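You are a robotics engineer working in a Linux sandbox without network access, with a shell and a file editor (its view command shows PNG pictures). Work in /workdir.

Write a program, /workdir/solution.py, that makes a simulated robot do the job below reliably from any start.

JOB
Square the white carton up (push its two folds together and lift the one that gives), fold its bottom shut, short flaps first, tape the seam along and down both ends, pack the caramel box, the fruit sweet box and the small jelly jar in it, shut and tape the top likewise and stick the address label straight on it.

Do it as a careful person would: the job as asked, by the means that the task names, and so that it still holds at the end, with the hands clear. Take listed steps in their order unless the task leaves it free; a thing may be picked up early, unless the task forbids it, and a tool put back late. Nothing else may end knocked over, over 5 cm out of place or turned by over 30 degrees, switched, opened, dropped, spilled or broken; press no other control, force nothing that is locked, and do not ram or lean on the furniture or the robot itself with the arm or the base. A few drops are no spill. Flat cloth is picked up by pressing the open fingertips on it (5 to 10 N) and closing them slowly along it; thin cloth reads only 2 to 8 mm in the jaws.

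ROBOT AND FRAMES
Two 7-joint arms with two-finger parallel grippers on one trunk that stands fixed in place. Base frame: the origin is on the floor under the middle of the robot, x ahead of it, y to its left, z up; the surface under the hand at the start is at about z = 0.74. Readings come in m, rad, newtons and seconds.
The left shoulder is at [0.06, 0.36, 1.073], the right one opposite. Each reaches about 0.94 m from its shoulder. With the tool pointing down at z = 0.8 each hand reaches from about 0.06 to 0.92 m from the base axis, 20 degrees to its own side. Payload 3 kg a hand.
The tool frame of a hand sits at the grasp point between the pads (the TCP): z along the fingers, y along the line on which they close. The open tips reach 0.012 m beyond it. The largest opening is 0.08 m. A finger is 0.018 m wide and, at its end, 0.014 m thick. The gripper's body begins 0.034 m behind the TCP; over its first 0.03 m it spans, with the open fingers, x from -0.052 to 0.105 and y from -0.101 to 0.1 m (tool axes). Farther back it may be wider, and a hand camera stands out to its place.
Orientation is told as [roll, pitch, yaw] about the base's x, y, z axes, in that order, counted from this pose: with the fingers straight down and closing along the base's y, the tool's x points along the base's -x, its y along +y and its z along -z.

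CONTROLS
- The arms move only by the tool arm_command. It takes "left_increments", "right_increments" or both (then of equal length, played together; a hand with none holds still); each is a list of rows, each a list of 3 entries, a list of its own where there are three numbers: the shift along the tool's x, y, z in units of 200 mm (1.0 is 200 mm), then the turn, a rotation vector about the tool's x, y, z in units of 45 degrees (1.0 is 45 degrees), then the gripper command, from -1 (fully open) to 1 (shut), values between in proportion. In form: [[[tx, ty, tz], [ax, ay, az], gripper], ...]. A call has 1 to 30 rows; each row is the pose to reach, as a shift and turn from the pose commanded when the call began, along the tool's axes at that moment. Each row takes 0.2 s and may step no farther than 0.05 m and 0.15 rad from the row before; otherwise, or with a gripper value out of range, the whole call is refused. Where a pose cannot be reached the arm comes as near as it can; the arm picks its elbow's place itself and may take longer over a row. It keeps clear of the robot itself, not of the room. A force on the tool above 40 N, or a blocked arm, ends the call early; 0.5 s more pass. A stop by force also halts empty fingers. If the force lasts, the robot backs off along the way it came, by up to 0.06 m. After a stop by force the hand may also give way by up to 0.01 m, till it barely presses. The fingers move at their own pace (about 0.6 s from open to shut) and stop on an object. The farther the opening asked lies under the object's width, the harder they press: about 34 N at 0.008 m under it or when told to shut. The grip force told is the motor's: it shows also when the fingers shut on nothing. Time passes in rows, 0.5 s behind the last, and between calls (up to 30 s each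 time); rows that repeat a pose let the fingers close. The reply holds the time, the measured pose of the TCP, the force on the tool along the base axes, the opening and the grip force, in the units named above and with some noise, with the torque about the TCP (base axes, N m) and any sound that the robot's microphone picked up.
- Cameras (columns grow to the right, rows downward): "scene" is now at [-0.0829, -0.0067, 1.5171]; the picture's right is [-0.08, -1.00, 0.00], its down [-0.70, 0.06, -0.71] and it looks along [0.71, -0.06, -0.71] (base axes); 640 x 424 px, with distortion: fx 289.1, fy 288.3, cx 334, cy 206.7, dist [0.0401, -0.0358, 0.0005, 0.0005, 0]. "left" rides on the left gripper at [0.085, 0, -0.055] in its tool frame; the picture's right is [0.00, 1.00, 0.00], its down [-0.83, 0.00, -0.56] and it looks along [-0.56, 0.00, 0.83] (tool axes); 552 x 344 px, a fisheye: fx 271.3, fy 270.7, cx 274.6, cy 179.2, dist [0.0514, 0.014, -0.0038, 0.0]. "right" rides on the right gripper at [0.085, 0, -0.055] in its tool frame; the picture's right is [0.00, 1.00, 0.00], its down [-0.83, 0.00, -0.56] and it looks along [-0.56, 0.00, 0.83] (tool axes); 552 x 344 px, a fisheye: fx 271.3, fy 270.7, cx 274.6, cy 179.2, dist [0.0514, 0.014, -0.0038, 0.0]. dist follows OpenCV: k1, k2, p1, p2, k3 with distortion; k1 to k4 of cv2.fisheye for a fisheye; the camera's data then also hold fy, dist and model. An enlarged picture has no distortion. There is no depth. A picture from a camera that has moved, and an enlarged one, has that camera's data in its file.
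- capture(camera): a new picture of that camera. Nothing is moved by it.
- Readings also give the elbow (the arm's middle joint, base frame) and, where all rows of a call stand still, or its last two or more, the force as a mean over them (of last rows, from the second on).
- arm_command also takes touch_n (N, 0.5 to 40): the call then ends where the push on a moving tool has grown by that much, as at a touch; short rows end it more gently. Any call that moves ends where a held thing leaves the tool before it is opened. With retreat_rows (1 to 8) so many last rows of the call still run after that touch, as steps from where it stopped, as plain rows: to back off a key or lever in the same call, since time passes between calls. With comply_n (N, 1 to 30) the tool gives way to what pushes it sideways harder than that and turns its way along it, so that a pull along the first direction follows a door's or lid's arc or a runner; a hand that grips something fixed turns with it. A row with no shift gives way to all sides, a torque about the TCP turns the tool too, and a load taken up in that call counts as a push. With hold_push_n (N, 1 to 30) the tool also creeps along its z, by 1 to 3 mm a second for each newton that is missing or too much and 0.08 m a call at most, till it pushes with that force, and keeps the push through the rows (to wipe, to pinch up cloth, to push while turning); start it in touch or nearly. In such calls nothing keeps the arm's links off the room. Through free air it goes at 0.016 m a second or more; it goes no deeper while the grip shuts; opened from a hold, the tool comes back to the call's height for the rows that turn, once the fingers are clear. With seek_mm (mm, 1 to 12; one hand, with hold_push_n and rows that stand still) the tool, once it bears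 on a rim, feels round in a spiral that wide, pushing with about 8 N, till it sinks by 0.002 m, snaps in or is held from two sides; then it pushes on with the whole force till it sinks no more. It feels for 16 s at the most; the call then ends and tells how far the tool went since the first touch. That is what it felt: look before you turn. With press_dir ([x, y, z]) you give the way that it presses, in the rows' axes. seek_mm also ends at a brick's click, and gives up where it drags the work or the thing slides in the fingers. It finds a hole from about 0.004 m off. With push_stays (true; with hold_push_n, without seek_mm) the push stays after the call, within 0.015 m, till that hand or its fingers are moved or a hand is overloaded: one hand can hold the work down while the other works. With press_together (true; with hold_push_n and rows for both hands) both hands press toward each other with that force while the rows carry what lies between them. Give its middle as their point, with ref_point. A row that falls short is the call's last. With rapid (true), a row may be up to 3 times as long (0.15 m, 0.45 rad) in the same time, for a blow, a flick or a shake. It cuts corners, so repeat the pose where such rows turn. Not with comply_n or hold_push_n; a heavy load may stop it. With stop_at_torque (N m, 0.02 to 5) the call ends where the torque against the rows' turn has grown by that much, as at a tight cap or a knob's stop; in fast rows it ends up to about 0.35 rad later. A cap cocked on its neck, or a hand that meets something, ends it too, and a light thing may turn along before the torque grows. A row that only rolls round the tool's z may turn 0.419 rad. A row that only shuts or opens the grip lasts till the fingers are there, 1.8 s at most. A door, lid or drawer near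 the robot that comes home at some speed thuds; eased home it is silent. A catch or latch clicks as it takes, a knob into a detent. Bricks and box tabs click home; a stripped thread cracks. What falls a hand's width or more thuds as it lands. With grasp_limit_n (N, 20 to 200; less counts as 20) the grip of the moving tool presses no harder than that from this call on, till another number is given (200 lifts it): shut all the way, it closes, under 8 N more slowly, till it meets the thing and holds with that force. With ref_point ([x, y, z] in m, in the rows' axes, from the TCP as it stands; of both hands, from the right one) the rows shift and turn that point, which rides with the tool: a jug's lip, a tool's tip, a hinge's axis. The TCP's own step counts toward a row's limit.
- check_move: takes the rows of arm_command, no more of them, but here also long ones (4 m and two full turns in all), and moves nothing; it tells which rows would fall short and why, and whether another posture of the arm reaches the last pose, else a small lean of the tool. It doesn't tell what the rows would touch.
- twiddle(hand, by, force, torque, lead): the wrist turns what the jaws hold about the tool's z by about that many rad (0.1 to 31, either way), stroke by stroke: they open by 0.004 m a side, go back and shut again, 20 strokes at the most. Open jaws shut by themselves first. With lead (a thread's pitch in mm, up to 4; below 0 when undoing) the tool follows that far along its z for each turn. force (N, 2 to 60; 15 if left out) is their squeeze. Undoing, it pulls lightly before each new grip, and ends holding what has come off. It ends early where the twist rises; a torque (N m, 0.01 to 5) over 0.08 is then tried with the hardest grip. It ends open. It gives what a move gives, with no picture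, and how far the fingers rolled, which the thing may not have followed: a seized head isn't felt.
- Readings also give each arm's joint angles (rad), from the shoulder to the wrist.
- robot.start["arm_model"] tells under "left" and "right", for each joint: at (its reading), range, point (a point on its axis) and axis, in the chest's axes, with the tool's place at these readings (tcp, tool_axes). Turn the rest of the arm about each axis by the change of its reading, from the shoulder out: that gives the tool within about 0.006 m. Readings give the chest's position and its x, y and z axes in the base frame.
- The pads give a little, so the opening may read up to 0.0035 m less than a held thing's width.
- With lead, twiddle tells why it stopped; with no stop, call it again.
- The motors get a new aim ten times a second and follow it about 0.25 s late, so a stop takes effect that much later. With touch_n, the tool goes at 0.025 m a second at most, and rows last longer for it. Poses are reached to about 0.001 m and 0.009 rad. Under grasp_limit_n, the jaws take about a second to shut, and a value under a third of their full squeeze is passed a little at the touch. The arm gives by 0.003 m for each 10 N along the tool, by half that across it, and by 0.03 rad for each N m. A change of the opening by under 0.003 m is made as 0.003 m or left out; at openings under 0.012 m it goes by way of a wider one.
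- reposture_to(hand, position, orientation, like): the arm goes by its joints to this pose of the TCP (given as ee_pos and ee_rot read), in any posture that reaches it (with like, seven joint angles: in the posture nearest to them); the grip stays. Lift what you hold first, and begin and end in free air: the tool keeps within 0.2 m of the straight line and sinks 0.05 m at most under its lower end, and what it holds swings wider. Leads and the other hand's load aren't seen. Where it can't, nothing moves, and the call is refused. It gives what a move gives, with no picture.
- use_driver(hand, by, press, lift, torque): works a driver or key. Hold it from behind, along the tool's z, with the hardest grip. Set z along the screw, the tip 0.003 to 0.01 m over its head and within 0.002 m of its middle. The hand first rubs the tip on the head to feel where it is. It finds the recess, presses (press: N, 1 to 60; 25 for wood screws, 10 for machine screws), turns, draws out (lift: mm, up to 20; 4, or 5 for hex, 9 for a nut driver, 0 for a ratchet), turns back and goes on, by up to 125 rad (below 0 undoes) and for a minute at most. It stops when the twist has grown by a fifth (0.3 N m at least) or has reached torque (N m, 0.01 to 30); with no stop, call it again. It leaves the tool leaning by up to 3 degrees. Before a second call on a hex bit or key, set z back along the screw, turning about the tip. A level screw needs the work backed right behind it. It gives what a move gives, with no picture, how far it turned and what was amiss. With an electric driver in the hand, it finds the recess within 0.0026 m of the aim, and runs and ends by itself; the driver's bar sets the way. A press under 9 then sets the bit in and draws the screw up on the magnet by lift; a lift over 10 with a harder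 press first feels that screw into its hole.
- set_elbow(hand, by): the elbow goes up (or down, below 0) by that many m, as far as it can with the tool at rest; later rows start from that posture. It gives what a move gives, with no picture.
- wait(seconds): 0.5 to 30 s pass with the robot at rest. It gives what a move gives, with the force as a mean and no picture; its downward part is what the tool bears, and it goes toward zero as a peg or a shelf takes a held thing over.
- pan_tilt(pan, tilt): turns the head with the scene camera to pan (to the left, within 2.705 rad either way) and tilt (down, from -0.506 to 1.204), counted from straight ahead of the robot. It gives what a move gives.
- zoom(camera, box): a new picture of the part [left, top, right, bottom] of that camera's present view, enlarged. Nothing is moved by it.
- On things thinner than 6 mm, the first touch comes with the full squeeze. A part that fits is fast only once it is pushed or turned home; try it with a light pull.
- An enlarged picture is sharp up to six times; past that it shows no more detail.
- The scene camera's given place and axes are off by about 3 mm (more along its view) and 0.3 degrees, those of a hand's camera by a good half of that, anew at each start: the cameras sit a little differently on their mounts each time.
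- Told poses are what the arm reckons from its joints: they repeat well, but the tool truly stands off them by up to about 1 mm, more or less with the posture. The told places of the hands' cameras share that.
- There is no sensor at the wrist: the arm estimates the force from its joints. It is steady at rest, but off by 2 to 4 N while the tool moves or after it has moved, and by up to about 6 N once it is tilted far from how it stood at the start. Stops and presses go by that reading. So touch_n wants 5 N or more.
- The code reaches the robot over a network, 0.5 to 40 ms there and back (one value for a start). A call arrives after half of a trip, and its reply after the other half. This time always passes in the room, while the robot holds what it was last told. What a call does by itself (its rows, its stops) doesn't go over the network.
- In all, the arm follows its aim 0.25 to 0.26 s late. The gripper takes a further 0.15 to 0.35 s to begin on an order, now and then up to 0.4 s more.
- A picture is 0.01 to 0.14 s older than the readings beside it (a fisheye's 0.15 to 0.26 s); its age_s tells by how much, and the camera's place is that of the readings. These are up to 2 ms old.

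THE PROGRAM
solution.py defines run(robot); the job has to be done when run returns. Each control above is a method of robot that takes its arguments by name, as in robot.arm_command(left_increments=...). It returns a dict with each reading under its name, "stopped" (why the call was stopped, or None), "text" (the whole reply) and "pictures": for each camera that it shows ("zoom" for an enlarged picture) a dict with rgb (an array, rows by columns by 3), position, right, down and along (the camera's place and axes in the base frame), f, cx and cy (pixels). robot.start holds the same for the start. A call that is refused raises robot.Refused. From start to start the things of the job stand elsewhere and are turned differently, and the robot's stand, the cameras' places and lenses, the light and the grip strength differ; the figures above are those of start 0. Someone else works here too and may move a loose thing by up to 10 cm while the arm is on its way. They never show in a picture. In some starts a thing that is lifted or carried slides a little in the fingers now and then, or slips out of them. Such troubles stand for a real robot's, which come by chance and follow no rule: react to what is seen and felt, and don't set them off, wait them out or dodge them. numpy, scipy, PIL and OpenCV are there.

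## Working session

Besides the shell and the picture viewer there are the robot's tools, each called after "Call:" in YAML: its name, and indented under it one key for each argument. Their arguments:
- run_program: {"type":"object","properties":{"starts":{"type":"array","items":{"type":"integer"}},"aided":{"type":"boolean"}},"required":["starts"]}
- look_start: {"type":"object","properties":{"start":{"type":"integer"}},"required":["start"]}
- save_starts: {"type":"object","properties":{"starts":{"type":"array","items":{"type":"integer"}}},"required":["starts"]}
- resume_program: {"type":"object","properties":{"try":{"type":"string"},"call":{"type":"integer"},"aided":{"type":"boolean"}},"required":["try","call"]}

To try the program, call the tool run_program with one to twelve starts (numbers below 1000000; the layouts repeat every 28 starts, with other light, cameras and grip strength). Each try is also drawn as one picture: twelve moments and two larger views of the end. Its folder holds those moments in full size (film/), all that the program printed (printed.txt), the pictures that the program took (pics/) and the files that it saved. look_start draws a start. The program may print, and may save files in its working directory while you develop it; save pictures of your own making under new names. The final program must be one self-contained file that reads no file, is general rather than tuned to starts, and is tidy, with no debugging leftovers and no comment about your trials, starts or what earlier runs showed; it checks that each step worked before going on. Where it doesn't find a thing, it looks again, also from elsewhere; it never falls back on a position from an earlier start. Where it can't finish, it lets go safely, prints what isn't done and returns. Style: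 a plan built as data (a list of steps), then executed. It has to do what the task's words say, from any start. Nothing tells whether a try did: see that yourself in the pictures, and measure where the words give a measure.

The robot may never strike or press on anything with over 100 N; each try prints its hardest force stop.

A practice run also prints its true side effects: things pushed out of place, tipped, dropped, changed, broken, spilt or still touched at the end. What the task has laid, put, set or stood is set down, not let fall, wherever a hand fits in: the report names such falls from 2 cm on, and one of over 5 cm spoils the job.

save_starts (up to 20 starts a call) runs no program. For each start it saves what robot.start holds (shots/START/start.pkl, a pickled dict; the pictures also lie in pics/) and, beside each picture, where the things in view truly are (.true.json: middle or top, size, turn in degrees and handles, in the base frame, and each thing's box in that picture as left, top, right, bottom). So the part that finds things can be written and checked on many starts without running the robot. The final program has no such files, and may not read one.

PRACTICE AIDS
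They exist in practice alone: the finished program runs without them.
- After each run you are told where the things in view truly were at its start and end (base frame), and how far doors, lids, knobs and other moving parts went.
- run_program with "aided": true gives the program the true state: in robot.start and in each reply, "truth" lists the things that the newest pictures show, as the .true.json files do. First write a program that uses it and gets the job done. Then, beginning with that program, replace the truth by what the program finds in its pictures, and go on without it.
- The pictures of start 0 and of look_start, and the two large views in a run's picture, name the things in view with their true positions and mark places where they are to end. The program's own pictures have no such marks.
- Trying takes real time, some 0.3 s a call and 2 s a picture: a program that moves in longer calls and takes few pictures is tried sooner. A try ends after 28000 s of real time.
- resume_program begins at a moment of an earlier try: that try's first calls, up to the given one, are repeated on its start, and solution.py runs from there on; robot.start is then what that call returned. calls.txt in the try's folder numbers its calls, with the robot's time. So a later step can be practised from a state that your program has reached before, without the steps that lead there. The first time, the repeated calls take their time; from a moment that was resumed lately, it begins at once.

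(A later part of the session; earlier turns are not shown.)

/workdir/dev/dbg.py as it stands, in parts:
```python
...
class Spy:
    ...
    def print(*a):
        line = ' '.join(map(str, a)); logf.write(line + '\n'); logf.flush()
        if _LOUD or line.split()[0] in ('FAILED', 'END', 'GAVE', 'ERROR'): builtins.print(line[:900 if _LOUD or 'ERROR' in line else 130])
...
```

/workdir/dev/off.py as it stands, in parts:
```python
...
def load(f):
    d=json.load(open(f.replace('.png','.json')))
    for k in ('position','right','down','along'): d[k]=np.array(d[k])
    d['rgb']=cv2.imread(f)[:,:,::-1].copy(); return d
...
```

```bash
cd /workdir && cat src/g_steps.py
```

```text
# ---------------------------------------------------------------- the steps

SETTING_TIME = 20    # seconds for which a crease is held so that it springs back less


def footprint(pose, x, y):
    """Points just over the table that fill these ranges."""
    return plane(placed([block(x, y, (0.01, 0.01))], pose)[0], 0.02).reshape(-1, 3)


def survey(job):
    job.search(*list(THINGS)[1:])


def gun_berth(job, ignore=()):
    """The nearest place to the gun's own at which the hand has room round its handle."""
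    rig, home = job.rig, job.places['tape gun']
    ignore = ['table', 'tape gun', *ignore]
    balls = np.vstack([[(*GUN_GRIP.at(*ball[:3]), ball[3] + 0.014) for ball in HAND_BALLS], GUN_BALLS])
    for shift in sorted(product(steps(-0.1, 0.1, 0.01), steps(-0.1, 0.1, 0.01), [0]), key=norm):
        pose = laid(*(home + shift))
        if (rig.gaps(balls[:, :3] @ pose.R.T + pose.p, ignore) > balls[:, 3]).all():
            if rig.ways('right', [[above(pose @ GUN_GRIP), pose @ GUN_GRIP]], ['arm', *ignore]):
                return home + shift
    raise Failed('there is no room to grip the tape gun')


def bench_cost(job, place):
    """How awkward all the work is with the carton at this place."""
    rig, cost = job.rig, 0
    for height, stage in product((BOTTOM_UP, UPRIGHT), range(5)):
        carton = Carton(place, height, 90 * (stage > 0), 90 * (stage > 1))
        rig.room['carton'] = carton.blocks()
        rig.load['right'] = carried(GUN_BALLS, GUN_GRIP) if stage in (2, 3) else []
        legs = [path for path, _ in tape_legs(carton, GUN_GRIP)]
        if stage == 4 and height == UPRIGHT:
            break
        paths = [short_flap_paths(carton), long_flap_paths(carton), {'left': [straddle_path(carton)], 'right': [sum(legs[:4], [])]},
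                 {'left': steady_paths(carton), 'right': [sum(legs, [])]}, flip_paths(carton)][stage]
        pair = next(rig.pairs(paths, ['carton']), None)
        cost += sum(way.cost for way in pair) if pair else np.inf
        if np.isinf(cost):
            job.log('bench', place, height, stage)
            break
    rig.load['right'] = []
    del rig.room['carton']
    return cost


def plan_places(job):
    """Chooses where the carton is opened and where it stands for the rest of the work."""
    rig, table, lying = job.rig, laid(*job.places['table']), job.places['flat carton']
    room, along = dict(rig.room), heading(table.R[:, 0]) - 90
    try:
        for name in (*GOODS, 'flat carton'):
            del rig.room[name]
        rig.room['tape gun'] = room['tape gun'] + placed(THINGS['tape gun'].blocks, laid(*gun_berth(job)))
        benches = [vec(*table.at(depth - 0.373, y, 0)[:2], yaw)
                   for depth, y, yaw in product((0.1, 0.125, 0.15), steps(-0.3, 0.4, 0.04), (-38, -45, -52, -59, -66))]
        benches = sorted((b for b in benches if rig.gaps(footprint(laid(*b), (-0.13, 0.13), (-0.09, 0.09)), ['table']).min() > 0.04),
                         key=lambda b: norm((b - (0.57, 0.06, -53)) / (0.04, 0.08, 9)))
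        rated = islice(((cost, b) for b in benches[:60] for cost in [bench_cost(job, b)] if np.isfinite(cost)), 3)
        cost, job.bench = min(rated, key=lambda found: found[0], default=(None, None))
        if job.bench is None:
            raise Failed('there is no place where both arms can work on the carton')
        rig.room['tape gun'] = room['tape gun']

        def gap(place, x, y):
            return rig.gaps(footprint(laid(*place), x, (-y, y)), ['table']).min()

        least = min(0.012, gap(lying, FOLDS, 0.14)) - 0.004
        flats = [vec(*table.at(depth - 0.373, y, 0)[:2], along + yaw)
                 for depth, y, yaw in product(steps(0.11, 0.23, 0.02), steps(-0.1, 0.36, 0.015), (-8, 0, 8, 16))]
        for job.flat in sorted(flats, key=lambda place: norm((place - lying) / (1, 1, 150))):
            flat = laid(*job.flat)
            if (gap(job.flat, (-0.26, 0.41), 0.11) > 0.005
                    and all(gap(lying + (job.flat - lying) * k, FOLDS, 0.14) > least for k in steps(0.1, 1, 0.1))
                    and next(rig.pairs(opening_paths(flat)), None) and stand_up_ways(rig, flat, 90, job.bench)):
                job.log('places', job.bench, cost, job.flat, lying)
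                return
        raise Failed('there is no room to open the carton')
    finally:
        rig.room = room


def stand_up_ways(rig, flat, angle, bench):
    """The hands that can stand the carton up, best first, each with its paths."""
    found = []
    for hand in HANDS:
        paths = [stand_up_path(flat, angle, bench, hand, slant) for slant in (0, 15, -15)]
        found += [(way.cost, hand, paths) for way in rig.ways(hand, paths, ['arm', 'carton'], 0.1)[:1]]
    return sorted(found)


def clear_goods(job):
    """Sets aside the goods that lie in the way, or so far off or so near another that they could not be packed from there."""
    rig, table, lying = job.rig, laid(*job.places['table']), job.places['flat carton']
    needed = np.vstack([footprint(laid(*job.flat), (-0.26, 0), (-0.11, 0.11)), footprint(laid(*job.bench), (-0.26, 0.2), (-0.14, 0.14)),
                        *(footprint(laid(*(lying + (job.flat - lying) * k)), FOLDS, (-0.14, 0.14)) for k in (0, 0.5, 1))])

    def suits(name, place, margin):
        length, width, _ = GOODS[name] / 2
        own = footprint(laid(*place), (-length, length), (-width, width))
        return (norm(own[:, None] - needed).min() > margin and rig.gaps(own, ['table', name]).min() > 0.025 + margin
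                and norm(place[:2] - (SHOULDER * FLIP['left'])[:2]) < 0.77 - margin)

    for name in (JAR, CARAMEL, FRUIT):
        if not suits(name, job.places[name], 0.015):
            slants = product((0, 22, -22, 45), (0,) if name == JAR else (0, 12, -12))
            grips = [goods_grip(name, pitch, roll, offset, play)
                     for play in (0.02, 0.01) for pitch, roll in sorted(slants, key=lambda s: abs(s[0]) + 4 * abs(s[1]))
                     for offset in ((0,) if name == JAR else (0, 0.025, -0.025))]
            spots = [vec(*table.at(x, y, 0)[:2], heading(table.R[:, 0]) + yaw)
                     for x, y, yaw in product(steps(-0.3, 0.1, 0.025), steps(0.1, 0.64, 0.025), (0, 45, -45))]
            spots = list(islice((s for s in sorted(spots, key=lambda s: norm((s - job.places[name])[:2])) if suits(name, s, 0.03)), 12))
            job.log('spots', name, len(spots), spots[:1])
            if not spots:
                raise Failed('there is no room to set the %s aside' % name)
            job.take('left', name, grips, 0.03)
            job.put('left', [spot + (0, 0, flip) for spot in spots for flip in (0, 180)])


def slide_carton(job):
    job.slide('left', 'flat carton', job.flat, (0.085, 0, 0.012), 7)


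def overbend(job, hand_at, angle):
    """Bends the lying carton far past square by its upper wall, lets the creases set, and eases it back."""
    rig = job.rig
    rig.press('right', rig.fitted('right', [hand_at(a) for a in (angle, angle, *steps(angle, 114, 1.8))], Z), -Z, 7)
    rig.play({'right': [hand_at(a) for a in steps(115, 134, 1)]}, touch_n=14)
    job.log('bent')
    rig.robot.wait(seconds=SETTING_TIME)
    rig.play({'right': [hand_at(a) + Z * 0.0002 * (134 - a) for a in steps(134, 82, 1.2)]})
    job.rise('right', 0.03)
    job.places['tube'][3] = 90


def open_carton(job):
    """Pushes the folds together and lifts the right one."""
    rig = job.rig
    rig.approach_both(opening_paths(laid(*job.places['flat carton'])), ['flat carton'])
    place, share = fit([rig.view(hand) for hand in HANDS], lambda *at: THINGS['flat carton'].outline.moved(laid(*at)),
                       job.places['flat carton'], vec(0.01, 0.01, 2), 0.016)
    job.log('find', 'flat carton', place, 0, share)
    if share < 0.5:
        raise Failed('the flat carton is no longer where it was')
    flat = laid(*place)
    u, force = flat.R[:, 0], 19 + 4 * job.failures[open_carton]
    rig.move_both({hand: paths[0][1] + Z * 0.005 for hand, paths in opening_paths(flat).items()}, 0.005, touch_n=12)
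    job.lower('left', backstop(flat, 8), 0.004, 6)
    rig.move('right', lifted_fold(flat, 2) + u * 0.012, step=0.004, touch_n=12)
    rig.move('right', lifted_fold(flat, 2) - u * 0.025, step=0.003, touch_n=8)
    flat = flat + u * ((rig.pose('left').p - flat.p) @ u + 0.131)

    def give(angle):
        job.log('arc', angle, (rig.pose('right').p - lifted_fold(flat, angle).p) @ flat.R)
        return (lifted_fold(flat, angle).p - rig.pose('right').p) @ u

    for first, last in ((2, 2), (2, 4), (4, 7), (7, 18)):
        rig.press('right', rig.fitted('right', [lifted_fold(flat, a) for a in np.geomspace(first, last, 9)], u), -u, force)
        if not -0.004 < give(last) < 0.025:
            raise Failed('the fold does not give')
    rig.play({'right': [lifted_fold(flat, a) - u * 0.003 for a in steps(19, 45, 1.6)]}, touch_n=12)
    if abs(give(45)) > 0.015:
        raise Failed('the carton does not open')
    rig.move('left', rig.pose('left').turned(turn(flat.R[:, 1], -17), rig.pose('left').at(TIP_HALF, 0, TIP)) + Z * 0.001)
    rig.play({'right': [lifted_fold(flat, a) for a in steps(46, 75, 1.6)]})
    rig.press('right', [lifted_fold(flat, a) for a in steps(75, 84, 0.6)], -Z, 8)
    job.log('arc', 84, (rig.pose('right').p - lifted_fold(flat, 84).p) @ flat.R)
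    rig.move('left', *(rig.pose('left') - u * out + Z * up for out, up in ((0.02, 0.03), (0.05, 0.1), (0.2, 0.15))))
    job.places['tube'] = vec(*place_of(flat), 84)
    del rig.room['flat carton']
    overbend(job, lambda angle: lifted_fold(flat, angle), 84)


def sight_tube(job):
    """Measures where the opened carton lies and how far it is open."""
    rig, guess = job.rig, job.places['tube']
    rig.room['carton'] = placed([block((-0.135, 0.13 + 2 * WIDE * max(0, cos(guess[3]))), (-0.14, 0.14), (0, 0.18))], laid(*guess[:3]))
    for hand in HANDS:
        job.aim(hand, laid(*guess[:3]).at(0, 0, 0.12), 0.4)
    views = [rig.view(hand) for hand in HANDS]
    values, share = max((fit(views, lying_tube, [*guess[:3], angle], vec(0.02, 0.02, 8, 10), 0.03) for angle in (90, 75, 60, 45)),
                        key=lambda found: found[1])
    job.log('tube', values, share)
    job.places['tube'] = values
    return laid(*values[:3]), values[3]


def square_carton(job):
    rig = job.rig
    for least in (87, 85, 83, 80):
        flat, angle = sight_tube(job)
        if angle > least:
            return
        rig.park('left')
        turns = (0, -30, 30, -60)
        toward = turns[rig.approach('right', [[on_tube(flat, angle, t) + Z * 0.03, *(on_tube(flat, a, t) for a in steps(angle, 134, 10))]
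                                              for t in turns], ['carton'], 0.1)]
        job.lower('right', on_tube(flat, angle, toward), 0.002, 5)
        overbend(job, lambda a: on_tube(flat, a, toward), angle)
    raise Failed('the carton does not stay square')


def stand_carton_up(job):
    rig = job.rig
    flat, angle = laid(*job.places['tube'][:3]), job.places['tube'][3]
    ways = stand_up_ways(rig, flat, angle, job.bench)
    if not ways:
        raise Failed('no arm can stand the carton up')
    _, hand, paths = ways[0]
    rig.park(other(hand))
    before, pinch, *carry, down = paths[rig.approach(hand, paths, ['carton'], 0.1)]
    rig.move(hand, pinch, step=0.01)
    rig.jaws(hand, 0, grasp_limit_n=20)
    job.log('pinch', hand, rig.width(hand))
    if not 0.001 < rig.width(hand) < 0.008:
        rig.jaws(hand, pinch.opening)
        rig.move(hand, before)
        raise Failed('the flap is not in the fingers')
    rig.move(hand, *carry, step=0.012)
    job.log('carried', rig.width(hand))
    job.lower(hand, down, 0.006, 5)
    job.log('down')
    rig.jaws(hand, 0.03)
    job.rise(hand, 0.06)
    job.note_carton(job.bench, BOTTOM_UP)


def fold_short_flaps(job):
    rig = job.rig
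    paths, carton = job.close_in(short_flap_paths), job.carton
    if not rig.play({hand: between(path[:-4], 0.006) for hand, path in paths.items()}, touch_n=18):
        rig.play({hand: between(path[-5:], 0.001) for hand, path in paths.items()}, touch_n=8)
    job.log('folded')
    rig.robot.wait(seconds=SETTING_TIME)
    rig.retrace(paths, 29)
    rig.move_both({hand: rig.pose(hand) + carton.u * SIDE[hand] * 0.07 + Z * 0.02 for hand in HANDS})
    job.note_carton(carton.place, carton.height, 92)


def fold_long_flaps(job):
    rig = job.rig
    paths, carton = job.close_in(long_flap_paths), job.carton
    rig.play({hand: between(path, 0.006) for hand, path in paths.items()}, touch_n=18)
    job.log('folded')
    short_by = max((rig.pose(hand).p - path[-1].p)[2] for hand, path in paths.items())
    rig.retrace(paths, 14)
    rig.move_both({hand: rig.pose(hand) - carton.w * SIDE[hand] * 0.03 + Z * 0.04 for hand in HANDS})
    if short_by > 0.02:
        raise Failed('the long flaps catch on the short ones')
    job.note_carton(carton.place, carton.height, 92, 50)


def take_gun(job):
    if 'right' in job.held:
        return
    berth = gun_berth(job)
    job.log('berth', berth - job.places['tape gun'])
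    job.rig.park('left')
    if norm((berth - job.places['tape gun'])[:2]) > 0.012:
        job.gun_shift += job.slide('right', 'tape gun', berth, GUN_HUB, 10)
    job.take('right', 'tape gun', [GUN_GRIP])


def hold_down(job, path, force):
    rig = job.rig
    rig.move('left', path[-1] + Z * 0.004, step=0.004, touch_n=force)
    rig.press('left', [rig.pose('left')] * 5, -Z, force, push_stays=True)


def tape_seam(job):
    rig = job.rig
    job.sight(['left'])
    carton, grip = job.carton, job.held['right'][1]
    legs = [path for path, _ in tape_legs(carton, grip)]
    rig.park('left')
    rig.approach('right', [sum(legs, [])], ['carton'])
    job.check_hold('right')
    rig.approach('left', [straddle_path(carton)], ['carton'])
    job.confirm([rig.view('left')])
    hold_down(job, straddle_path(carton), 18)
    job.note_carton(carton.place, carton.height, 92, 90)
    weight = rig.force('right')
    job.log('held', job.gunlog())
    for leg in range(len(legs)):
        path, way = tape_legs(carton, grip)[leg]
        if way is None:
            rig.move('right', *path, step=0.004)
        else:
            rig.press('right', [rig.pose('right')] * 4, way, max(1, 7 - weight @ way))
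            sunk = way * ((rig.pose('right').p - path[0].p) @ way)
            job.log('sunk', sunk @ way, job.gunlog())
            rig.press('right', between([rig.pose('right'), *(pose + sunk for pose in path)], 0.005), way, max(1, 7 - weight @ way))
        job.log('leg', leg, job.gunlog())
        if leg == 3:
            grip = grip + grip.R @ (rig.pose('right').R.T @ Z * (rig.pose('right').p - path[-1].p)[2])
            job.rise('left', 0.05)
            ahead = follow('right', between([rig.pose('right'), *sum(legs[4:], [])]), rig.joints('right')[None])[0][0]
            middles, radii = rig.balls('right', ahead[::4])
            paths = steady_paths(carton)
            for way in rig.ways('left', paths, ['carton']):
                mine, sizes = rig.balls('left', way.track[-1:], way.opening)
                if (norm(middles[:, :, None] - mine[0]) - radii[:, None] - sizes).min() > 0.008 and rig.travel('left', way.track[0]):
                    break
            else:
                raise Failed('the left hand finds no hold')
            hold_down(job, paths[way.index], 20)
            job.log('steady', way.index)
    job.rise('left', 0.05)


def put_gun(job):
    job.rig.park('left')
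    if 'right' in job.held:
        job.put('right', [job.places['tape gun']])


def return_gun(job):
    if norm(job.gun_shift[:2]) > 0.025:
        job.slide('right', 'tape gun', job.places['tape gun'] - job.gun_shift, GUN_HUB, 10)


def check_tape(job):
    rig, carton = job.rig, job.carton
    for hand in HANDS:
        out = SIDE[hand] * carton.u
        target = carton.at(SIDE[hand] * LONG, 0, 0)
        rig.approach(hand, [[Pose(target + o * 0.12 + Z * 0.12, leaning(o, 12, o), 0.08)] for a in (0, 25, -25, 45, -45) for o in [turn(Z, a) @ out]],
                     dislike=0.1)
        line = np.array([carton.at(SIDE[hand] * along, 0, 0) for along in steps(0, 0.11, 0.01)]
                        + [target + out * CARD - Z * down for down in steps(0.012, 0.04, 0.007)])
        brown = tint(rig.view(hand).colours(line[:, None] + vec(-0.055, -0.012, 0.012, 0.055)[:, None] * carton.w), 0, 2)
        job.log('tape', (brown[:, 1:3].min(1) - brown[:, ::3].max(1)).min())
        if not (brown[:, 1:3].min(1) - brown[:, ::3].max(1) > 0.3).all():
            raise Failed('the tape does not cover the seam and both ends')


def flip_carton(job):
    rig = job.rig
    paths, carton = job.close_in(flip_paths), job.carton
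    rig.move_both({hand: paths[hand][1] + carton.u * SIDE[hand] * 0.006 for hand in HANDS}, 0.006)
    rig.move_both({hand: paths[hand][1] for hand in HANDS}, 0.001, touch_n=8)
    rig.play({hand: [rig.pose(hand)] * 10 for hand in HANDS}, hold_push_n=14, press_together=True)
    rig.play({hand: rig.fitted(hand, paths[hand][1:-1], carton.u) for hand in HANDS}, hold_push_n=14, press_together=True)
    job.log('down')
    rig.move_both({hand: paths[hand][-1] for hand in HANDS}, 0.002)
    job.log('free')
    job.note_carton(carton.place, UPRIGHT)


def pack(job, name):
    rig = job.rig
    if 'left' not in job.held:
        job.take('left', name, [BERTHS[name].grip])
    views = job.sight(['right'])
    rig.park('right')
    rig.approach('left', [packing_path(job.carton, name, job.held['left'][1])], ['carton', 'table'])
    job.check_hold('left')
    job.note_carton(job.confirm(views + [rig.views['left']]), UPRIGHT)
    path = packing_path(job.carton, name, job.held['left'][1])
    rig.move('left', *path[:-1], step=0.005, touch_n=8)
    job.log('lowered', job.lower('left', path[-1], 0.002))
    job.let_go('left', GOODS[name][1] + 0.012)
    now = rig.pose('left')
    rig.move('left', now - now.R[:, 2] * 0.01 + Z * 0.01, step=0.003)
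    rig.move('left', now + Z * 0.04, now + Z * 0.24, step=0.01)
    rig.view('left')
    job.log('out', [(1000 * laid(*job.carton.place).inverse().at(*t['centre'])).round(0) for n, t in rig.robot.now.items() if 'box' in n or 'jar' in n])


def take_label(job):
    rig = job.rig
    _, (over, before, pinch, lifted, away) = job.reach_for('right', 'label', lambda label: [pinch_path(label, side) for side in (1, -1)])
    rig.move('right', over, before)
    rig.move('right', pinch, lifted, step=0.004, touch_n=8)
    rig.jaws('right', 0, grasp_limit_n=200)
    job.log('pinched', rig.width('right'), job.labellog())
    rig.move('right', away.jaws(0), step=0.005)
    job.log('drawn', rig.width('right'), job.labellog())
    rig.load['right'] = [(x, 0, z, 0.03) for x in (-0.015, 0.015) for z in (0.035, 0.08)]


def stick_label(job):
    rig = job.rig
    job.sight(['left'])
    rig.park('left')
    goals = [job.carton.pose @ Pose((0, LABEL_ASIDE, 0), turn(Z, yaw)) for yaw in (0, 180)]
    paths = [label_path(goal, side) for goal in goals for side in (1, -1)]
    index = rig.approach('right', paths, ['carton'])
    over, *lay, away = paths[index]
    job.log('over', index, job.labellog())
    rig.view('scene')
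    rig.view('scene', [rig.pose('right').at(0, 0, 0.05) + vec(*p) for p in oblong(0.1, 0.1, 0)])
    rig.view('right')
    rig.move('right', over, *lay, step=0.004)
    job.log('laid')
    rig.jaws('right', 0.012)
    rig.move('right', away.jaws(0.012), step=0.003)
    rig.load['right'] = []


def press_label(job):
    rig, carton = job.rig, job.carton
    paths = [[tip_at(carton.at(along, LABEL_ASIDE, height), axes(-Z, s * carton.u), -Z, 0.03) for along in (-0.038, 0, 0.038) for height in (0.015, 0)]
             for s in (1, -1)]
    path = paths[rig.approach('right', [[path[0] + Z * 0.1, *path] for path in paths], ['carton'])]
    for over, touch in zip(path[::2], path[1::2]):
        rig.move('right', over)
        job.log('pressed', job.lower('right', touch, 0.004))
        rig.move('right', over)
    job.rise('right', 0.1)
    job.sight()
    t = rig.robot.now['address label']
    job.log('label', carton.pose.inverse().at(*t['centre']), wrap(t['yaw'] - carton.place[2], 90), t)
```

```bash
cd /workdir && cat dev/mk.sh dev/dbg.py dev/st.py dev/ed.py dev/t_plan.py dev/mont.py
```

```text
#!/bin/bash
# mk.sh LAST [run-prefix step [extra file]] : dev build; resumes before that step of that run
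cd /workdir; { cat src/[a-y]*.py dev/dbg.py; echo "_LAST = ${1:-99}"; echo "_LOUD = ${LOUD:-0}"; } > solution.py
if [ -n "$2" ] && [ "$2" != - ]; then python3 - $2 $3 <<'P'
import sys,glob,pickle,base64,zlib
d=glob.glob('runs/%s*'%sys.argv[1])[0]; b=open('%s/state%s.pkl'%(d,sys.argv[2]),'rb').read(); st=pickle.loads(b)
open('solution.py','a').write('_STATE = %r\n'%base64.b64encode(zlib.compress(b)).decode())
print('resume',d[5:],st['n'],'t',st['t'],[l for l in open(d+'/calls.txt').read().split('\n') if l.startswith('%d '%st['n'])])
P
else echo "_STATE = None" >> solution.py; fi
[ -n "$4" ] && cat $4 >> solution.py; python3 -m py_compile solution.py
# ---- dev helpers
import time as _time, os as _os, pickle as _pk, base64 as _b64, traceback as _tb, zlib as _zl
np.set_printoptions(suppress=True, linewidth=250, precision=4)
def truth(rep): return {t['name']: t for t in rep.get('truth', [])}
def ang(T):
    return ' '.join('%s=%.0f' % (''.join(w[0] for w in t['name'].split()[2:4]), t['now']) for t in sorted(T.values(), key=lambda t: t['name'].split()[::-1]) if 'now' in t and 'flap' in t['name'] and abs(t['now']) > 1.5 and abs(t['now'] - 90.3) > 0.6)
def ctrue(T):
    th = 90.0
    for n, f in (('left wall', 0), ('right wall', 0), ('back wall', 1)):
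        if 'white carton ' + n in T: th = T['white carton ' + n]['now']; th = 180 - th if f else th
    e = vec(cos(th), 0, sin(th)); nr = vec(sin(th), 0, -cos(th))
    mid = {'front': -e * 0.085 - Z * 0.00175, 'back': e * 0.085 + Z * 0.00175, 'right': X * 0.12 + nr * 0.00175, 'left': -X * 0.12 - nr * 0.00175}
    M, P = [], []
    for n, t in T.items():
        wd = n.split()
        if n == 'white carton': M.append(mid['front']); P.append(t['centre'])
        elif wd[-1] == 'wall':
            M.append(mid[wd[2]]); P.append(t['centre'])
            M.append({'right': X * 0.12 - e * 0.085, 'back': X * 0.12 + e * 0.085, 'left': -X * 0.12 + e * 0.085}[wd[2]]); P.append(t['pivot'])
        elif wd[-1] == 'flap':
            M.append(mid[wd[2]] + Y * (0.0495 if wd[2] in ('left', 'right') else 0.053) * (1 if wd[3] == 'top' else -1)); P.append(t['pivot'])
    if len(M) < 4: return None
    M, P = np.array(M), np.array(P)
    R = Rotation.align_vectors(P - P.mean(0), M - M.mean(0))[0].as_matrix()
    return P.mean(0) - R @ M.mean(0), R, th
_NAMES = {'tape gun': 'red tape gun', 'label': 'address label', 'jelly jar': 'small jelly jar'}
def true_place(T, n):
    if n in ('flat carton', 'tube'):
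        c = ctrue(T)
        return None if c is None else vec(*(c[0] - c[1] @ vec(cos(c[2]), 0, sin(c[2])) * 0.085)[:2], heading(c[1][:, 0]))
    if n == 'sight':
        c = ctrue(T); return None if c is None else vec(*c[0][:2], heading(c[1][:, 0]))
    t = T.get(_NAMES.get(n, n))
    return None if t is None or n == 'leaflet' else vec(*t['centre'][:2], t['yaw'] + (90 if n == 'label' else 0))
def perr(x, t, n=''):
    return '' if t is None else 'ERR %.0f,%.0f/%.1f' % (*(1000 * (x[:2] - t[:2])), 0 if 'jar' in n else wrap(x[2] - t[2], 180))
class Spy:
    def __init__(s, r, n=0): s.r = r; s.start = r.start; s.Refused = r.Refused; s.T = truth(r.start); s.now = dict(s.T); s.n = n; s.pics = []; s.last = r.start; s.tag = ''; s.inhand = {}; s.rest = {}; s.job = namedtuple('J', 'held')({})
    def watch(s):
        for n in ('caramel box', 'fruit sweet box', 'small jelly jar', 'red tape gun', 'address label', 'white carton', 'label feeder'):
            t = s.now.get(n)
            if t is None: continue
            hand = [h for h, (m, _) in s.job.held.items() if _NAMES.get(m, m) == n]
            if hand:
                R = Rotation.from_euler('xyz', s.last[hand[0] + '_ee_rot']).as_matrix() @ DOWN
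                loc = 1000 * (np.array(t['centre']) - s.last[hand[0] + '_ee_pos']) @ R
                if n in s.inhand and norm(loc - s.inhand[n]) > (6 if 'tape the' in s.tag else 3): print('  !SLIP #%d' % s.n, n, s.inhand[n].round(), loc.round(), t['yaw'], t.get('tilt')); s.inhand[n] = loc
                s.inhand.setdefault(n, loc); s.rest.pop(n, None)
            else:
                s.inhand.pop(n, None)
                busy = (n == 'white carton' and 'carton' in s.tag) or ('label' in n and 'label' in s.tag)
                if n in s.rest and norm(s.rest[n] - t['centre']) > 0.02 and not busy and abs(t['centre'][2] - s.rest[n][2] - 0.1) > 0.03: print('  !MOVED #%d' % s.n, n, s.rest[n], t['centre'], t['yaw'], t.get('tilt'))
                s.rest[n] = np.array(t['centre'])
    def __getattr__(s, n):
        def f(**kw):
            try: rep = getattr(s.r, n)(**kw)
            except s.r.Refused as e: print('  REFUSED', n, str(e)[:200]); raise
            s.n += 1
            if truth(rep): s.now = truth(rep)
            if truth(rep) and 'left_ee_pos' in rep: s.last = rep
            if truth(rep): s.watch()
            s.T.update(s.now)
            if 'time' in rep and 'left_joint angles' in rep: s.last = rep
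            if n in ('capture', 'zoom'):
                p = dict(list(rep['pictures'].values())[0]); p['rgb'] = cv2.imencode('.jpg', np.asarray(p['rgb'])[..., ::-1], [1, 97, 7, 0x111111])[1]
                s.pics.append(dict(pic=p, cam=kw['camera'], n=s.n, tag=s.tag, T=dict(s.T), q=[s.last[h + '_joint angles'] for h in HANDS], op=[s.last[h + '_grip_width'] for h in HANDS], rep={k: v for k, v in s.last.items() if 'ee_' in k}))
            if rep.get('stopped') and 'as much as was asked' not in rep['stopped']: print('  STOP #%d' % s.n, rep['stopped'][:160])
            if n == 'arm_command':
                note = ' '.join(l for l in rep['text'].split('\n') if l and not any(l.startswith(k) for k in ('time', 'left_', 'right_', 'chest', 'head pan')))
                if any(k in note for k in ('short', 'reach', 'limit', 'clear', 'blocked', 'left the', 'slid', 'slip')) and not rep.get('stopped'): print('  NOTE #%d' % s.n, note[:400])
                s.note = note
            if rep.get('sound'): print('  SOUND #%d' % s.n, rep['sound'])
            if n == 'reposture_to':
                d = np.abs(np.array(rep[kw['hand'] + '_joint angles']) - kw['like']).max()
                if d > 0.25: print('  reposture off by %.2f' % d)
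            return rep
        return f
def _freeze(o):
    if isinstance(o, (Box, Pose, Carton)): return ('@', type(o).__name__, _freeze({k: v for k, v in o.__dict__.items() if k != 'at'}))
    if isinstance(o, dict): return {k: _freeze(v) for k, v in o.items()}
    if isinstance(o, (list, tuple)): return type(o)(_freeze(v) for v in o)
    return o
def _thaw(o):
    if isinstance(o, tuple) and len(o) == 3 and isinstance(o[0], str) and o[0] == '@':
        x = object.__new__(globals()[o[1]]); x.__dict__.update(_thaw(o[2]))
        if o[1] == 'Carton': x = Carton(x.place, BOTTOM_UP if x.pose.p[2] > 0.9 else UPRIGHT, x.short, x.long)
        return x
    if isinstance(o, dict): return {k: _thaw(v) for k, v in o.items()}
    if isinstance(o, (list, tuple)): return type(o)(_thaw(v) for v in o)
    return o
def _log(job, tag, *a):
    rig = job.rig; spy = rig.robot; T = spy.now
    if tag == 'find': print('  find %s %s %.2f %.2f' % (a[0], np.round(a[1], 3), a[2], a[3]), perr(a[1], true_place(spy.T, a[0]), a[0])); return
    if tag == 'bench': return
    c = ctrue(T); C = job.carton.pose.R if job.carton else np.eye(3)
    out = [' #%d' % spy.n, tag, *[np.round(x, 4) if isinstance(x, (float, np.ndarray)) else x for x in a]]
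    if tag in ('sight', 'tube', 'confirm'): out = out[:2] + [a[0][:2].round(3), a[0][2:].round(1), '%.2f' % a[1], perr(a[0], true_place(T, tag.replace('confirm', 'sight')))]
    else: out += ['F', (rig.force('left') @ C).round(0), (rig.force('right') @ C).round(0)]
    if c is not None: out += [ang(T), 'th=%.1f c=%s yaw=%.1f tilt=%.1f' % (c[2], c[0].round(3), heading(c[1][:, 0]), np.degrees(np.arccos(min(1, np.abs(c[1][2]).max()))))]
    print(' '.join(' '.join(map(str, out)).split()))
Job.log = _log
def _gunlog(job):
    rig = job.rig; g = rig.pose('right') @ GUN_GRIP.inverse(); T = rig.robot.now
    out = 'rol %s w=%.1f' % ((1000 * (job.carton.pose.inverse().at(*g.at(*GUN_ROLLER)))).round(0), 1000 * rig.width('right'))
    out += ' M=%.2f' % (rig.reading['right_torque'] @ job.carton.w)
    if 'red tape gun' in T: out += ' off %s' % (1000 * (g.inverse().at(*T['red tape gun']['centre']) - Z * 0.029)).round(0)
    return out
Job.gunlog = _gunlog
def _labellog(job):
    t = job.rig.robot.now.get('address label')
    return '' if t is None else '%s yaw %.0f tilt %s' % ((1000 * job.rig.pose('right').inverse().at(*t['centre'])).round(0), wrap(t['yaw'] - heading(job.rig.pose('right').R[:, 0]), 180), t.get('tilt'))
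Job.labellog = _labellog
def run(robot):
    global print
    import builtins
    logf = open('log.txt', 'w')
    def print(*a):
        line = ' '.join(map(str, a)); logf.write(line + '\n'); logf.flush()
        if _LOUD or line.split()[0] in ('FAILED', 'END', 'GAVE', 'ERROR'): builtins.print(line[:900 if _LOUD or 'ERROR' in line else 130])
    state = _thaw(_pk.loads(_zl.decompress(_b64.b64decode(_STATE)))) if _STATE else None
    spy = Spy(robot, state['n'] if state else 0); job = spy.job = Job(spy); i = 0
    if state:
        job.__dict__.update(state['job']); job.rig.__dict__.update(state['rig']); names = [p[0] for p in PLAN]; i = names.index(state['next']) if state['next'] in names else state['i']
    t0 = _time.time()
    try:
        while i < min(len(PLAN), _LAST + 1):
            step = PLAN[i]; spy.tag = step.what
            print('== %d %s #%d t=%.0f real %.0f' % (i, step.what, spy.n, job.rig.reading['time'], _time.time() - t0))
            try: step.action(job, *step.arguments)
            except (Failed, robot.Refused) as e:
                print('FAILED %d #%d' % (i, spy.n), e, [f.name for f in _tb.extract_tb(e.__traceback__)][2:5])
                job.failures[step.action] += 1
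                job.back_off()
                if job.failures[step.action] >= TRIES: print('GAVE UP'); break
                i -= step.back; continue
            i += 1
            st = dict(n=spy.n, t=spy.last['time'], i=i, next=PLAN[i][0] if i < len(PLAN) else None, job={k: v for k, v in job.__dict__.items() if k not in ('rig', 'failures')}, rig={k: job.rig.__dict__[k] for k in ('room', 'load', 'opening')})
            if not _os.path.exists('state%d.pkl' % i): _pk.dump(_freeze(st), open('state%d.pkl' % i, 'wb'))
        if 'extra' in globals(): extra(job)
        print('END #%d real %.0f' % (spy.n, _time.time() - t0))
    except Exception: print('ERROR', _tb.format_exc()[-700:])
    _pk.dump(spy.pics, open('pics.pkl', 'wb'))
exec(open('/workdir/dev/fake.py').read())
exec(open('/workdir/dev/dbg.py').read())
Job.log = lambda *a: None
def state(run, step):
    st = _thaw(pickle.load(open(glob.glob('/workdir/runs/%s*/state%d.pkl' % (run, step))[0], 'rb')))
    job = Job(Fake()); job.__dict__.update(st['job']); job.rig.__dict__.update(st['rig']); return job
def pics(run):
    out = pickle.load(open(glob.glob('/workdir/runs/%s*/pics.pkl' % run)[0], 'rb'))
    for p in out:
        d = dict(p['pic']); d['rgb'] = cv2.imdecode(d['rgb'], 1)[..., ::-1]; p['view'] = View(d, *robot_balls(*p['q'], p['op']))
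    return out
L = pickle.load(open('/workdir/dev/layouts.pkl', 'rb'))
def mkjob(s):
    job = Job(Fake())
    for n, p in L[s].items(): job.note({'gun': 'tape gun'}.get(n, n), p)
    job.gun_home = job.places['tape gun']; return job
def sub(f,*pairs):
    f='/workdir/'+f; s=open(f).read()
    for a,b in zip(pairs[::2],pairs[1::2]):
        assert a in s,(f,a)
        s=s.replace(a,b)
    open(f,'w').write(s)
def cut(f,a,b,new):
    f='/workdir/'+f; s=open(f).read(); i=s.index(a); j=s.index(b,i+1) if b else len(s)
    open(f,'w').write(s[:i]+new+s[j:])
exec(open('/workdir/dev/fake.py').read())
L=pickle.load(open('/workdir/dev/layouts.pkl','rb'))
def mkjob(s):
    job=Job(Fake())
    for n,p in L[s].items(): job.note({'gun':'tape gun'}.get(n,n),p)
    job.gun_home=job.places['tape gun']; return job
if __name__=='__main__':
  for s in map(int,sys.argv[1:]):
    job=mkjob(s); fails=[]; out=[]
    job.log=lambda *a: fails.append('%d%s'%(a[3],'bu'[a[2]<0.15])) if a[0]=='bench' else out.append(' '.join(str(np.round(x,2)) for x in a[1:4]))
    t=time.time()
    try: plan_places(job)
    except Failed as e: out.append(str(e))
    print(s,*out,'berth',(gun_berth(job,['flat carton'])-job.gun_home)[:2].round(2),{f:fails.count(f) for f in set(fails)},'%.0fs'%(time.time()-t),flush=True)
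import sys,cv2,numpy as np
def mont(files,out,cols=3,scale=1.0,crop=None):
    ims=[]
    for f in files:
        im=cv2.imread(f)
        if crop: im=im[crop[1]:crop[3],crop[0]:crop[2]]
        im=cv2.resize(im,None,fx=scale,fy=scale,interpolation=cv2.INTER_AREA if scale<1 else cv2.INTER_CUBIC)
        cv2.putText(im,'/'.join(f.split('/')[-3:])[-30:].replace('/pics/',' '),(3,12),0,0.4,(0,255,255),1)
        ims.append(im)
    h=max(i.shape[0] for i in ims); w=max(i.shape[1] for i in ims)
    rows=(len(ims)+cols-1)//cols
    M=np.zeros((rows*h,cols*w,3),np.uint8)
    for k,im in enumerate(ims): M[k//cols*h:k//cols*h+im.shape[0],k%cols*w:k%cols*w+im.shape[1]]=im
    cv2.imwrite(out,M)
if __name__=='__main__':
    mont(sys.argv[4:],sys.argv[1],int(sys.argv[2]),float(sys.argv[3]))
```

```bash
cd /workdir && cat dev/fake.py && cat dev/v.sh && ls runs | tail -8 && python3 -c "
import pickle,numpy as np
np.set_printoptions(suppress=True,precision=2,linewidth=250)
L=pickle.load(open('dev/layouts.pkl','rb'))
for s in range(28): print(s,*[str(np.round(L[s][k],2)) for k in ('table','flat carton','gun','label')])
"
```

```text
exec(open('/workdir/dev/offl.py').read())
np.set_printoptions(suppress=True, linewidth=200)
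class Fake:
    def wait(s, **k): return {'left_joint angles': [-0.5, -0.3, 0, 2.4, 0, 1, 0], 'right_joint angles': [-0.5, -0.3, 0, 2.4, 0, 1, 0], 'left_grip_width': 0.08, 'right_grip_width': 0.08}
def best(rig, h, path, ign=('carton', 'arm')):
    f = rig.postures(h, path, ign)
    return (np.minimum(f[0][1] - Q_LOW, Q_HIGH - f[0][1]).min(), f[0][1]) if f else (-1, None)
from PIL import Image, ImageDraw
def draw(rig, qs, name='view/m.png', views=((-90, 90), (180, 10), (-60, 25)), S=420):
    """qs: list of {hand: q}; one row of views each."""
    W = 440; im = Image.new('RGB', (W * len(views), W * len(qs)), 'white')
    for r, q in enumerate(qs):
        for k, (az, el) in enumerate(views):
            sub = Image.new('RGB', (W, W), 'white'); d = ImageDraw.Draw(sub)
            if el == 90: right, up, to = -Y, X, Z
            else: to = vec(cos(az) * cos(el), sin(az) * cos(el), sin(el)); right = unit(np.cross(Z, to)); up = np.cross(to, right)
            P = lambda p: (W / 2 + S * 0.8 * (p - vec(0.45, 0, 1.05)) @ right, W / 2 - S * 0.8 * (p - vec(0.45, 0, 1.05)) @ up)
            for b in [b for n in rig.room for b in rig.room[n] if b.half.max() < 0.9]:
                for i in range(8):
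                    s = np.array([(i >> j & 1) * 2 - 1 for j in range(3)])
                    for j in range(3):
                        if s[j] < 0: t = s.copy(); t[j] = 1; d.line([P(b.at(*(s * b.half))), P(b.at(*(t * b.half)))], fill='black')
            B = []
            for h in q:
                m, rad = rig.balls(h, q[h][None]); n = len(rad) - len(rig.load[h])
                B += [(m[0, i] @ to, m[0, i], rad[i], (255, 160, 0) if i >= n else (120, 160, 255) if h == 'left' else (255, 150, 150)) for i in range(len(rad))]
            for _, m, rad, col in sorted(B, key=lambda b: b[0]):
                x, y = P(m); rad *= S * 0.8; d.ellipse([x - rad, y - rad, x + rad, y + rad], fill=col, outline='gray')
            im.paste(sub, (k * W, r * W))
    im.save('/workdir/' + name)
#!/bin/bash
# montage of the last run's pictures + last film frame
cd /workdir; r=${3:-$(ls -d runs/* | tail -1)}; python3 dev/mont.py view/m.png ${1:-4} ${2:-0.65} $(ls $r/pics/*.png 2>/dev/null | grep -v '/000_') $(ls $r/film/*.png | tail -1)
051_start0
052_start0
053_start0
054_start1
054_start2
054_start3
054_start4
055_start1
0 [ 0.86 -0.04  0.49] [  0.65   0.03 -77.  ] [ 0.7  -0.33  4.  ] [ 0.71 -0.48 -7.  ]
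1 [ 0.84  0.14 12.74] [  0.64   0.18 -78.  ] [ 0.75 -0.17 11.91] [ 0.67 -0.33 12.  ]
2 [0.84 0.17 5.07] [  0.66   0.24 -85.  ] [ 0.72 -0.14  5.  ] [ 0.62 -0.28  5.  ]
3 [0.79 0.13 8.8 ] [  0.6    0.18 -81.  ] [ 0.69 -0.18  9.  ] [ 0.6  -0.33  9.  ]
4 [0.95 0.13 2.  ] [  0.7    0.19 -82.  ] [ 0.89 -0.13 -4.09] [ 0.73 -0.34  5.  ]
5 [ 0.88  0.27 12.98] [  0.62   0.29 -60.  ] [ 0.75 -0.04 13.  ] [ 0.73 -0.22 15.  ]
6 [ 0.84 -0.09 -0.97] [  0.69  -0.01 -74.  ] [ 0.71 -0.36  0.  ] [  0.57  -0.54 -10.  ]
7 [0.9  0.04 5.63] [  0.7    0.13 -85.  ] [ 0.78 -0.24 10.  ] [  0.74  -0.41 -13.  ]
8 [ 0.83 -0.01 -2.15] [  0.65   0.08 -92.  ] [ 0.67 -0.3  -2.  ] [ 0.56 -0.42 -2.  ]
9 [  0.81  -0.21 -11.25] [   0.61   -0.1  -101.  ] [  0.55  -0.47 -10.  ] [  0.46  -0.61 -22.  ]
10 [ 0.86 -0.   -3.43] [  0.63   0.1  -79.  ] [ 0.75 -0.28 -5.  ] [  0.65  -0.44 -30.  ]
11 [0.84 0.12 1.58] [  0.6    0.18 -85.  ] [ 0.68 -0.17  3.  ] [ 0.54 -0.35 -7.  ]
12 [ 0.86  0.25 12.16] [  0.65   0.29 -78.  ] [ 0.76 -0.07 12.  ] [ 0.68 -0.22 12.  ]
13 [ 0.89 -0.01  0.54] [  0.7    0.07 -89.  ] [ 0.73 -0.3   1.  ] [ 0.62 -0.43  1.  ]
14 [ 0.81 -0.07 -5.88] [  0.63   0.04 -96.  ] [ 0.63 -0.33 -6.  ] [ 0.5  -0.45 -6.  ]
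15 [ 0.89 -0.23 -8.86] [  0.72  -0.12 -99.  ] [ 0.7  -0.49 -9.  ] [ 0.56 -0.6  -9.  ]
16 [  0.82  -0.21 -10.93] [  0.67  -0.09 -90.  ] [  0.66  -0.45 -21.  ] [  0.53  -0.63 -19.  ]
17 [  0.88  -0.25 -13.15] [   0.69   -0.14 -103.  ] [  0.74  -0.5  -11.  ] [ 0.65 -0.64 -3.  ]
18 [ 0.94 -0.   -6.19] [  0.74   0.13 -96.  ] [  0.73  -0.26 -11.  ] [ 0.58 -0.41 -2.  ]
19 [0.89 0.04 6.17] [  0.7    0.11 -84.  ] [ 0.77 -0.26  6.  ] [ 0.67 -0.4   6.  ]
20 [ 0.8  -0.18 -6.18] [  0.56  -0.06 -78.  ] [ 0.76 -0.45 -1.  ] [ 0.48 -0.59 -4.  ]
21 [0.84 0.19 8.25] [  0.65   0.25 -82.  ] [ 0.74 -0.11  8.  ] [ 0.65 -0.26  8.  ]
22 [ 0.84 -0.07 -9.25] [  0.67   0.03 -99.  ] [ 0.65 -0.34 -9.  ] [ 0.52 -0.45 -9.  ]
23 [ 0.87  0.11 10.56] [  0.63   0.15 -80.  ] [ 0.81 -0.16  3.  ] [  0.74  -0.36 -10.  ]
24 [  0.84  -0.25 -12.51] [   0.68   -0.13 -102.  ] [  0.63  -0.5  -12.  ] [  0.49  -0.6  -12.  ]
25 [0.86 0.09 3.19] [  0.64   0.15 -83.  ] [ 0.72 -0.19 -3.76] [ 0.68 -0.4  19.  ]
26 [ 0.89  0.14 12.45] [  0.69   0.18 -78.  ] [ 0.8  -0.18 12.  ] [ 0.72 -0.33 12.  ]
27 [ 0.94  0.   -2.11] [  0.69   0.11 -84.  ] [  0.75  -0.25 -11.  ] [ 0.63 -0.44 15.  ]
```

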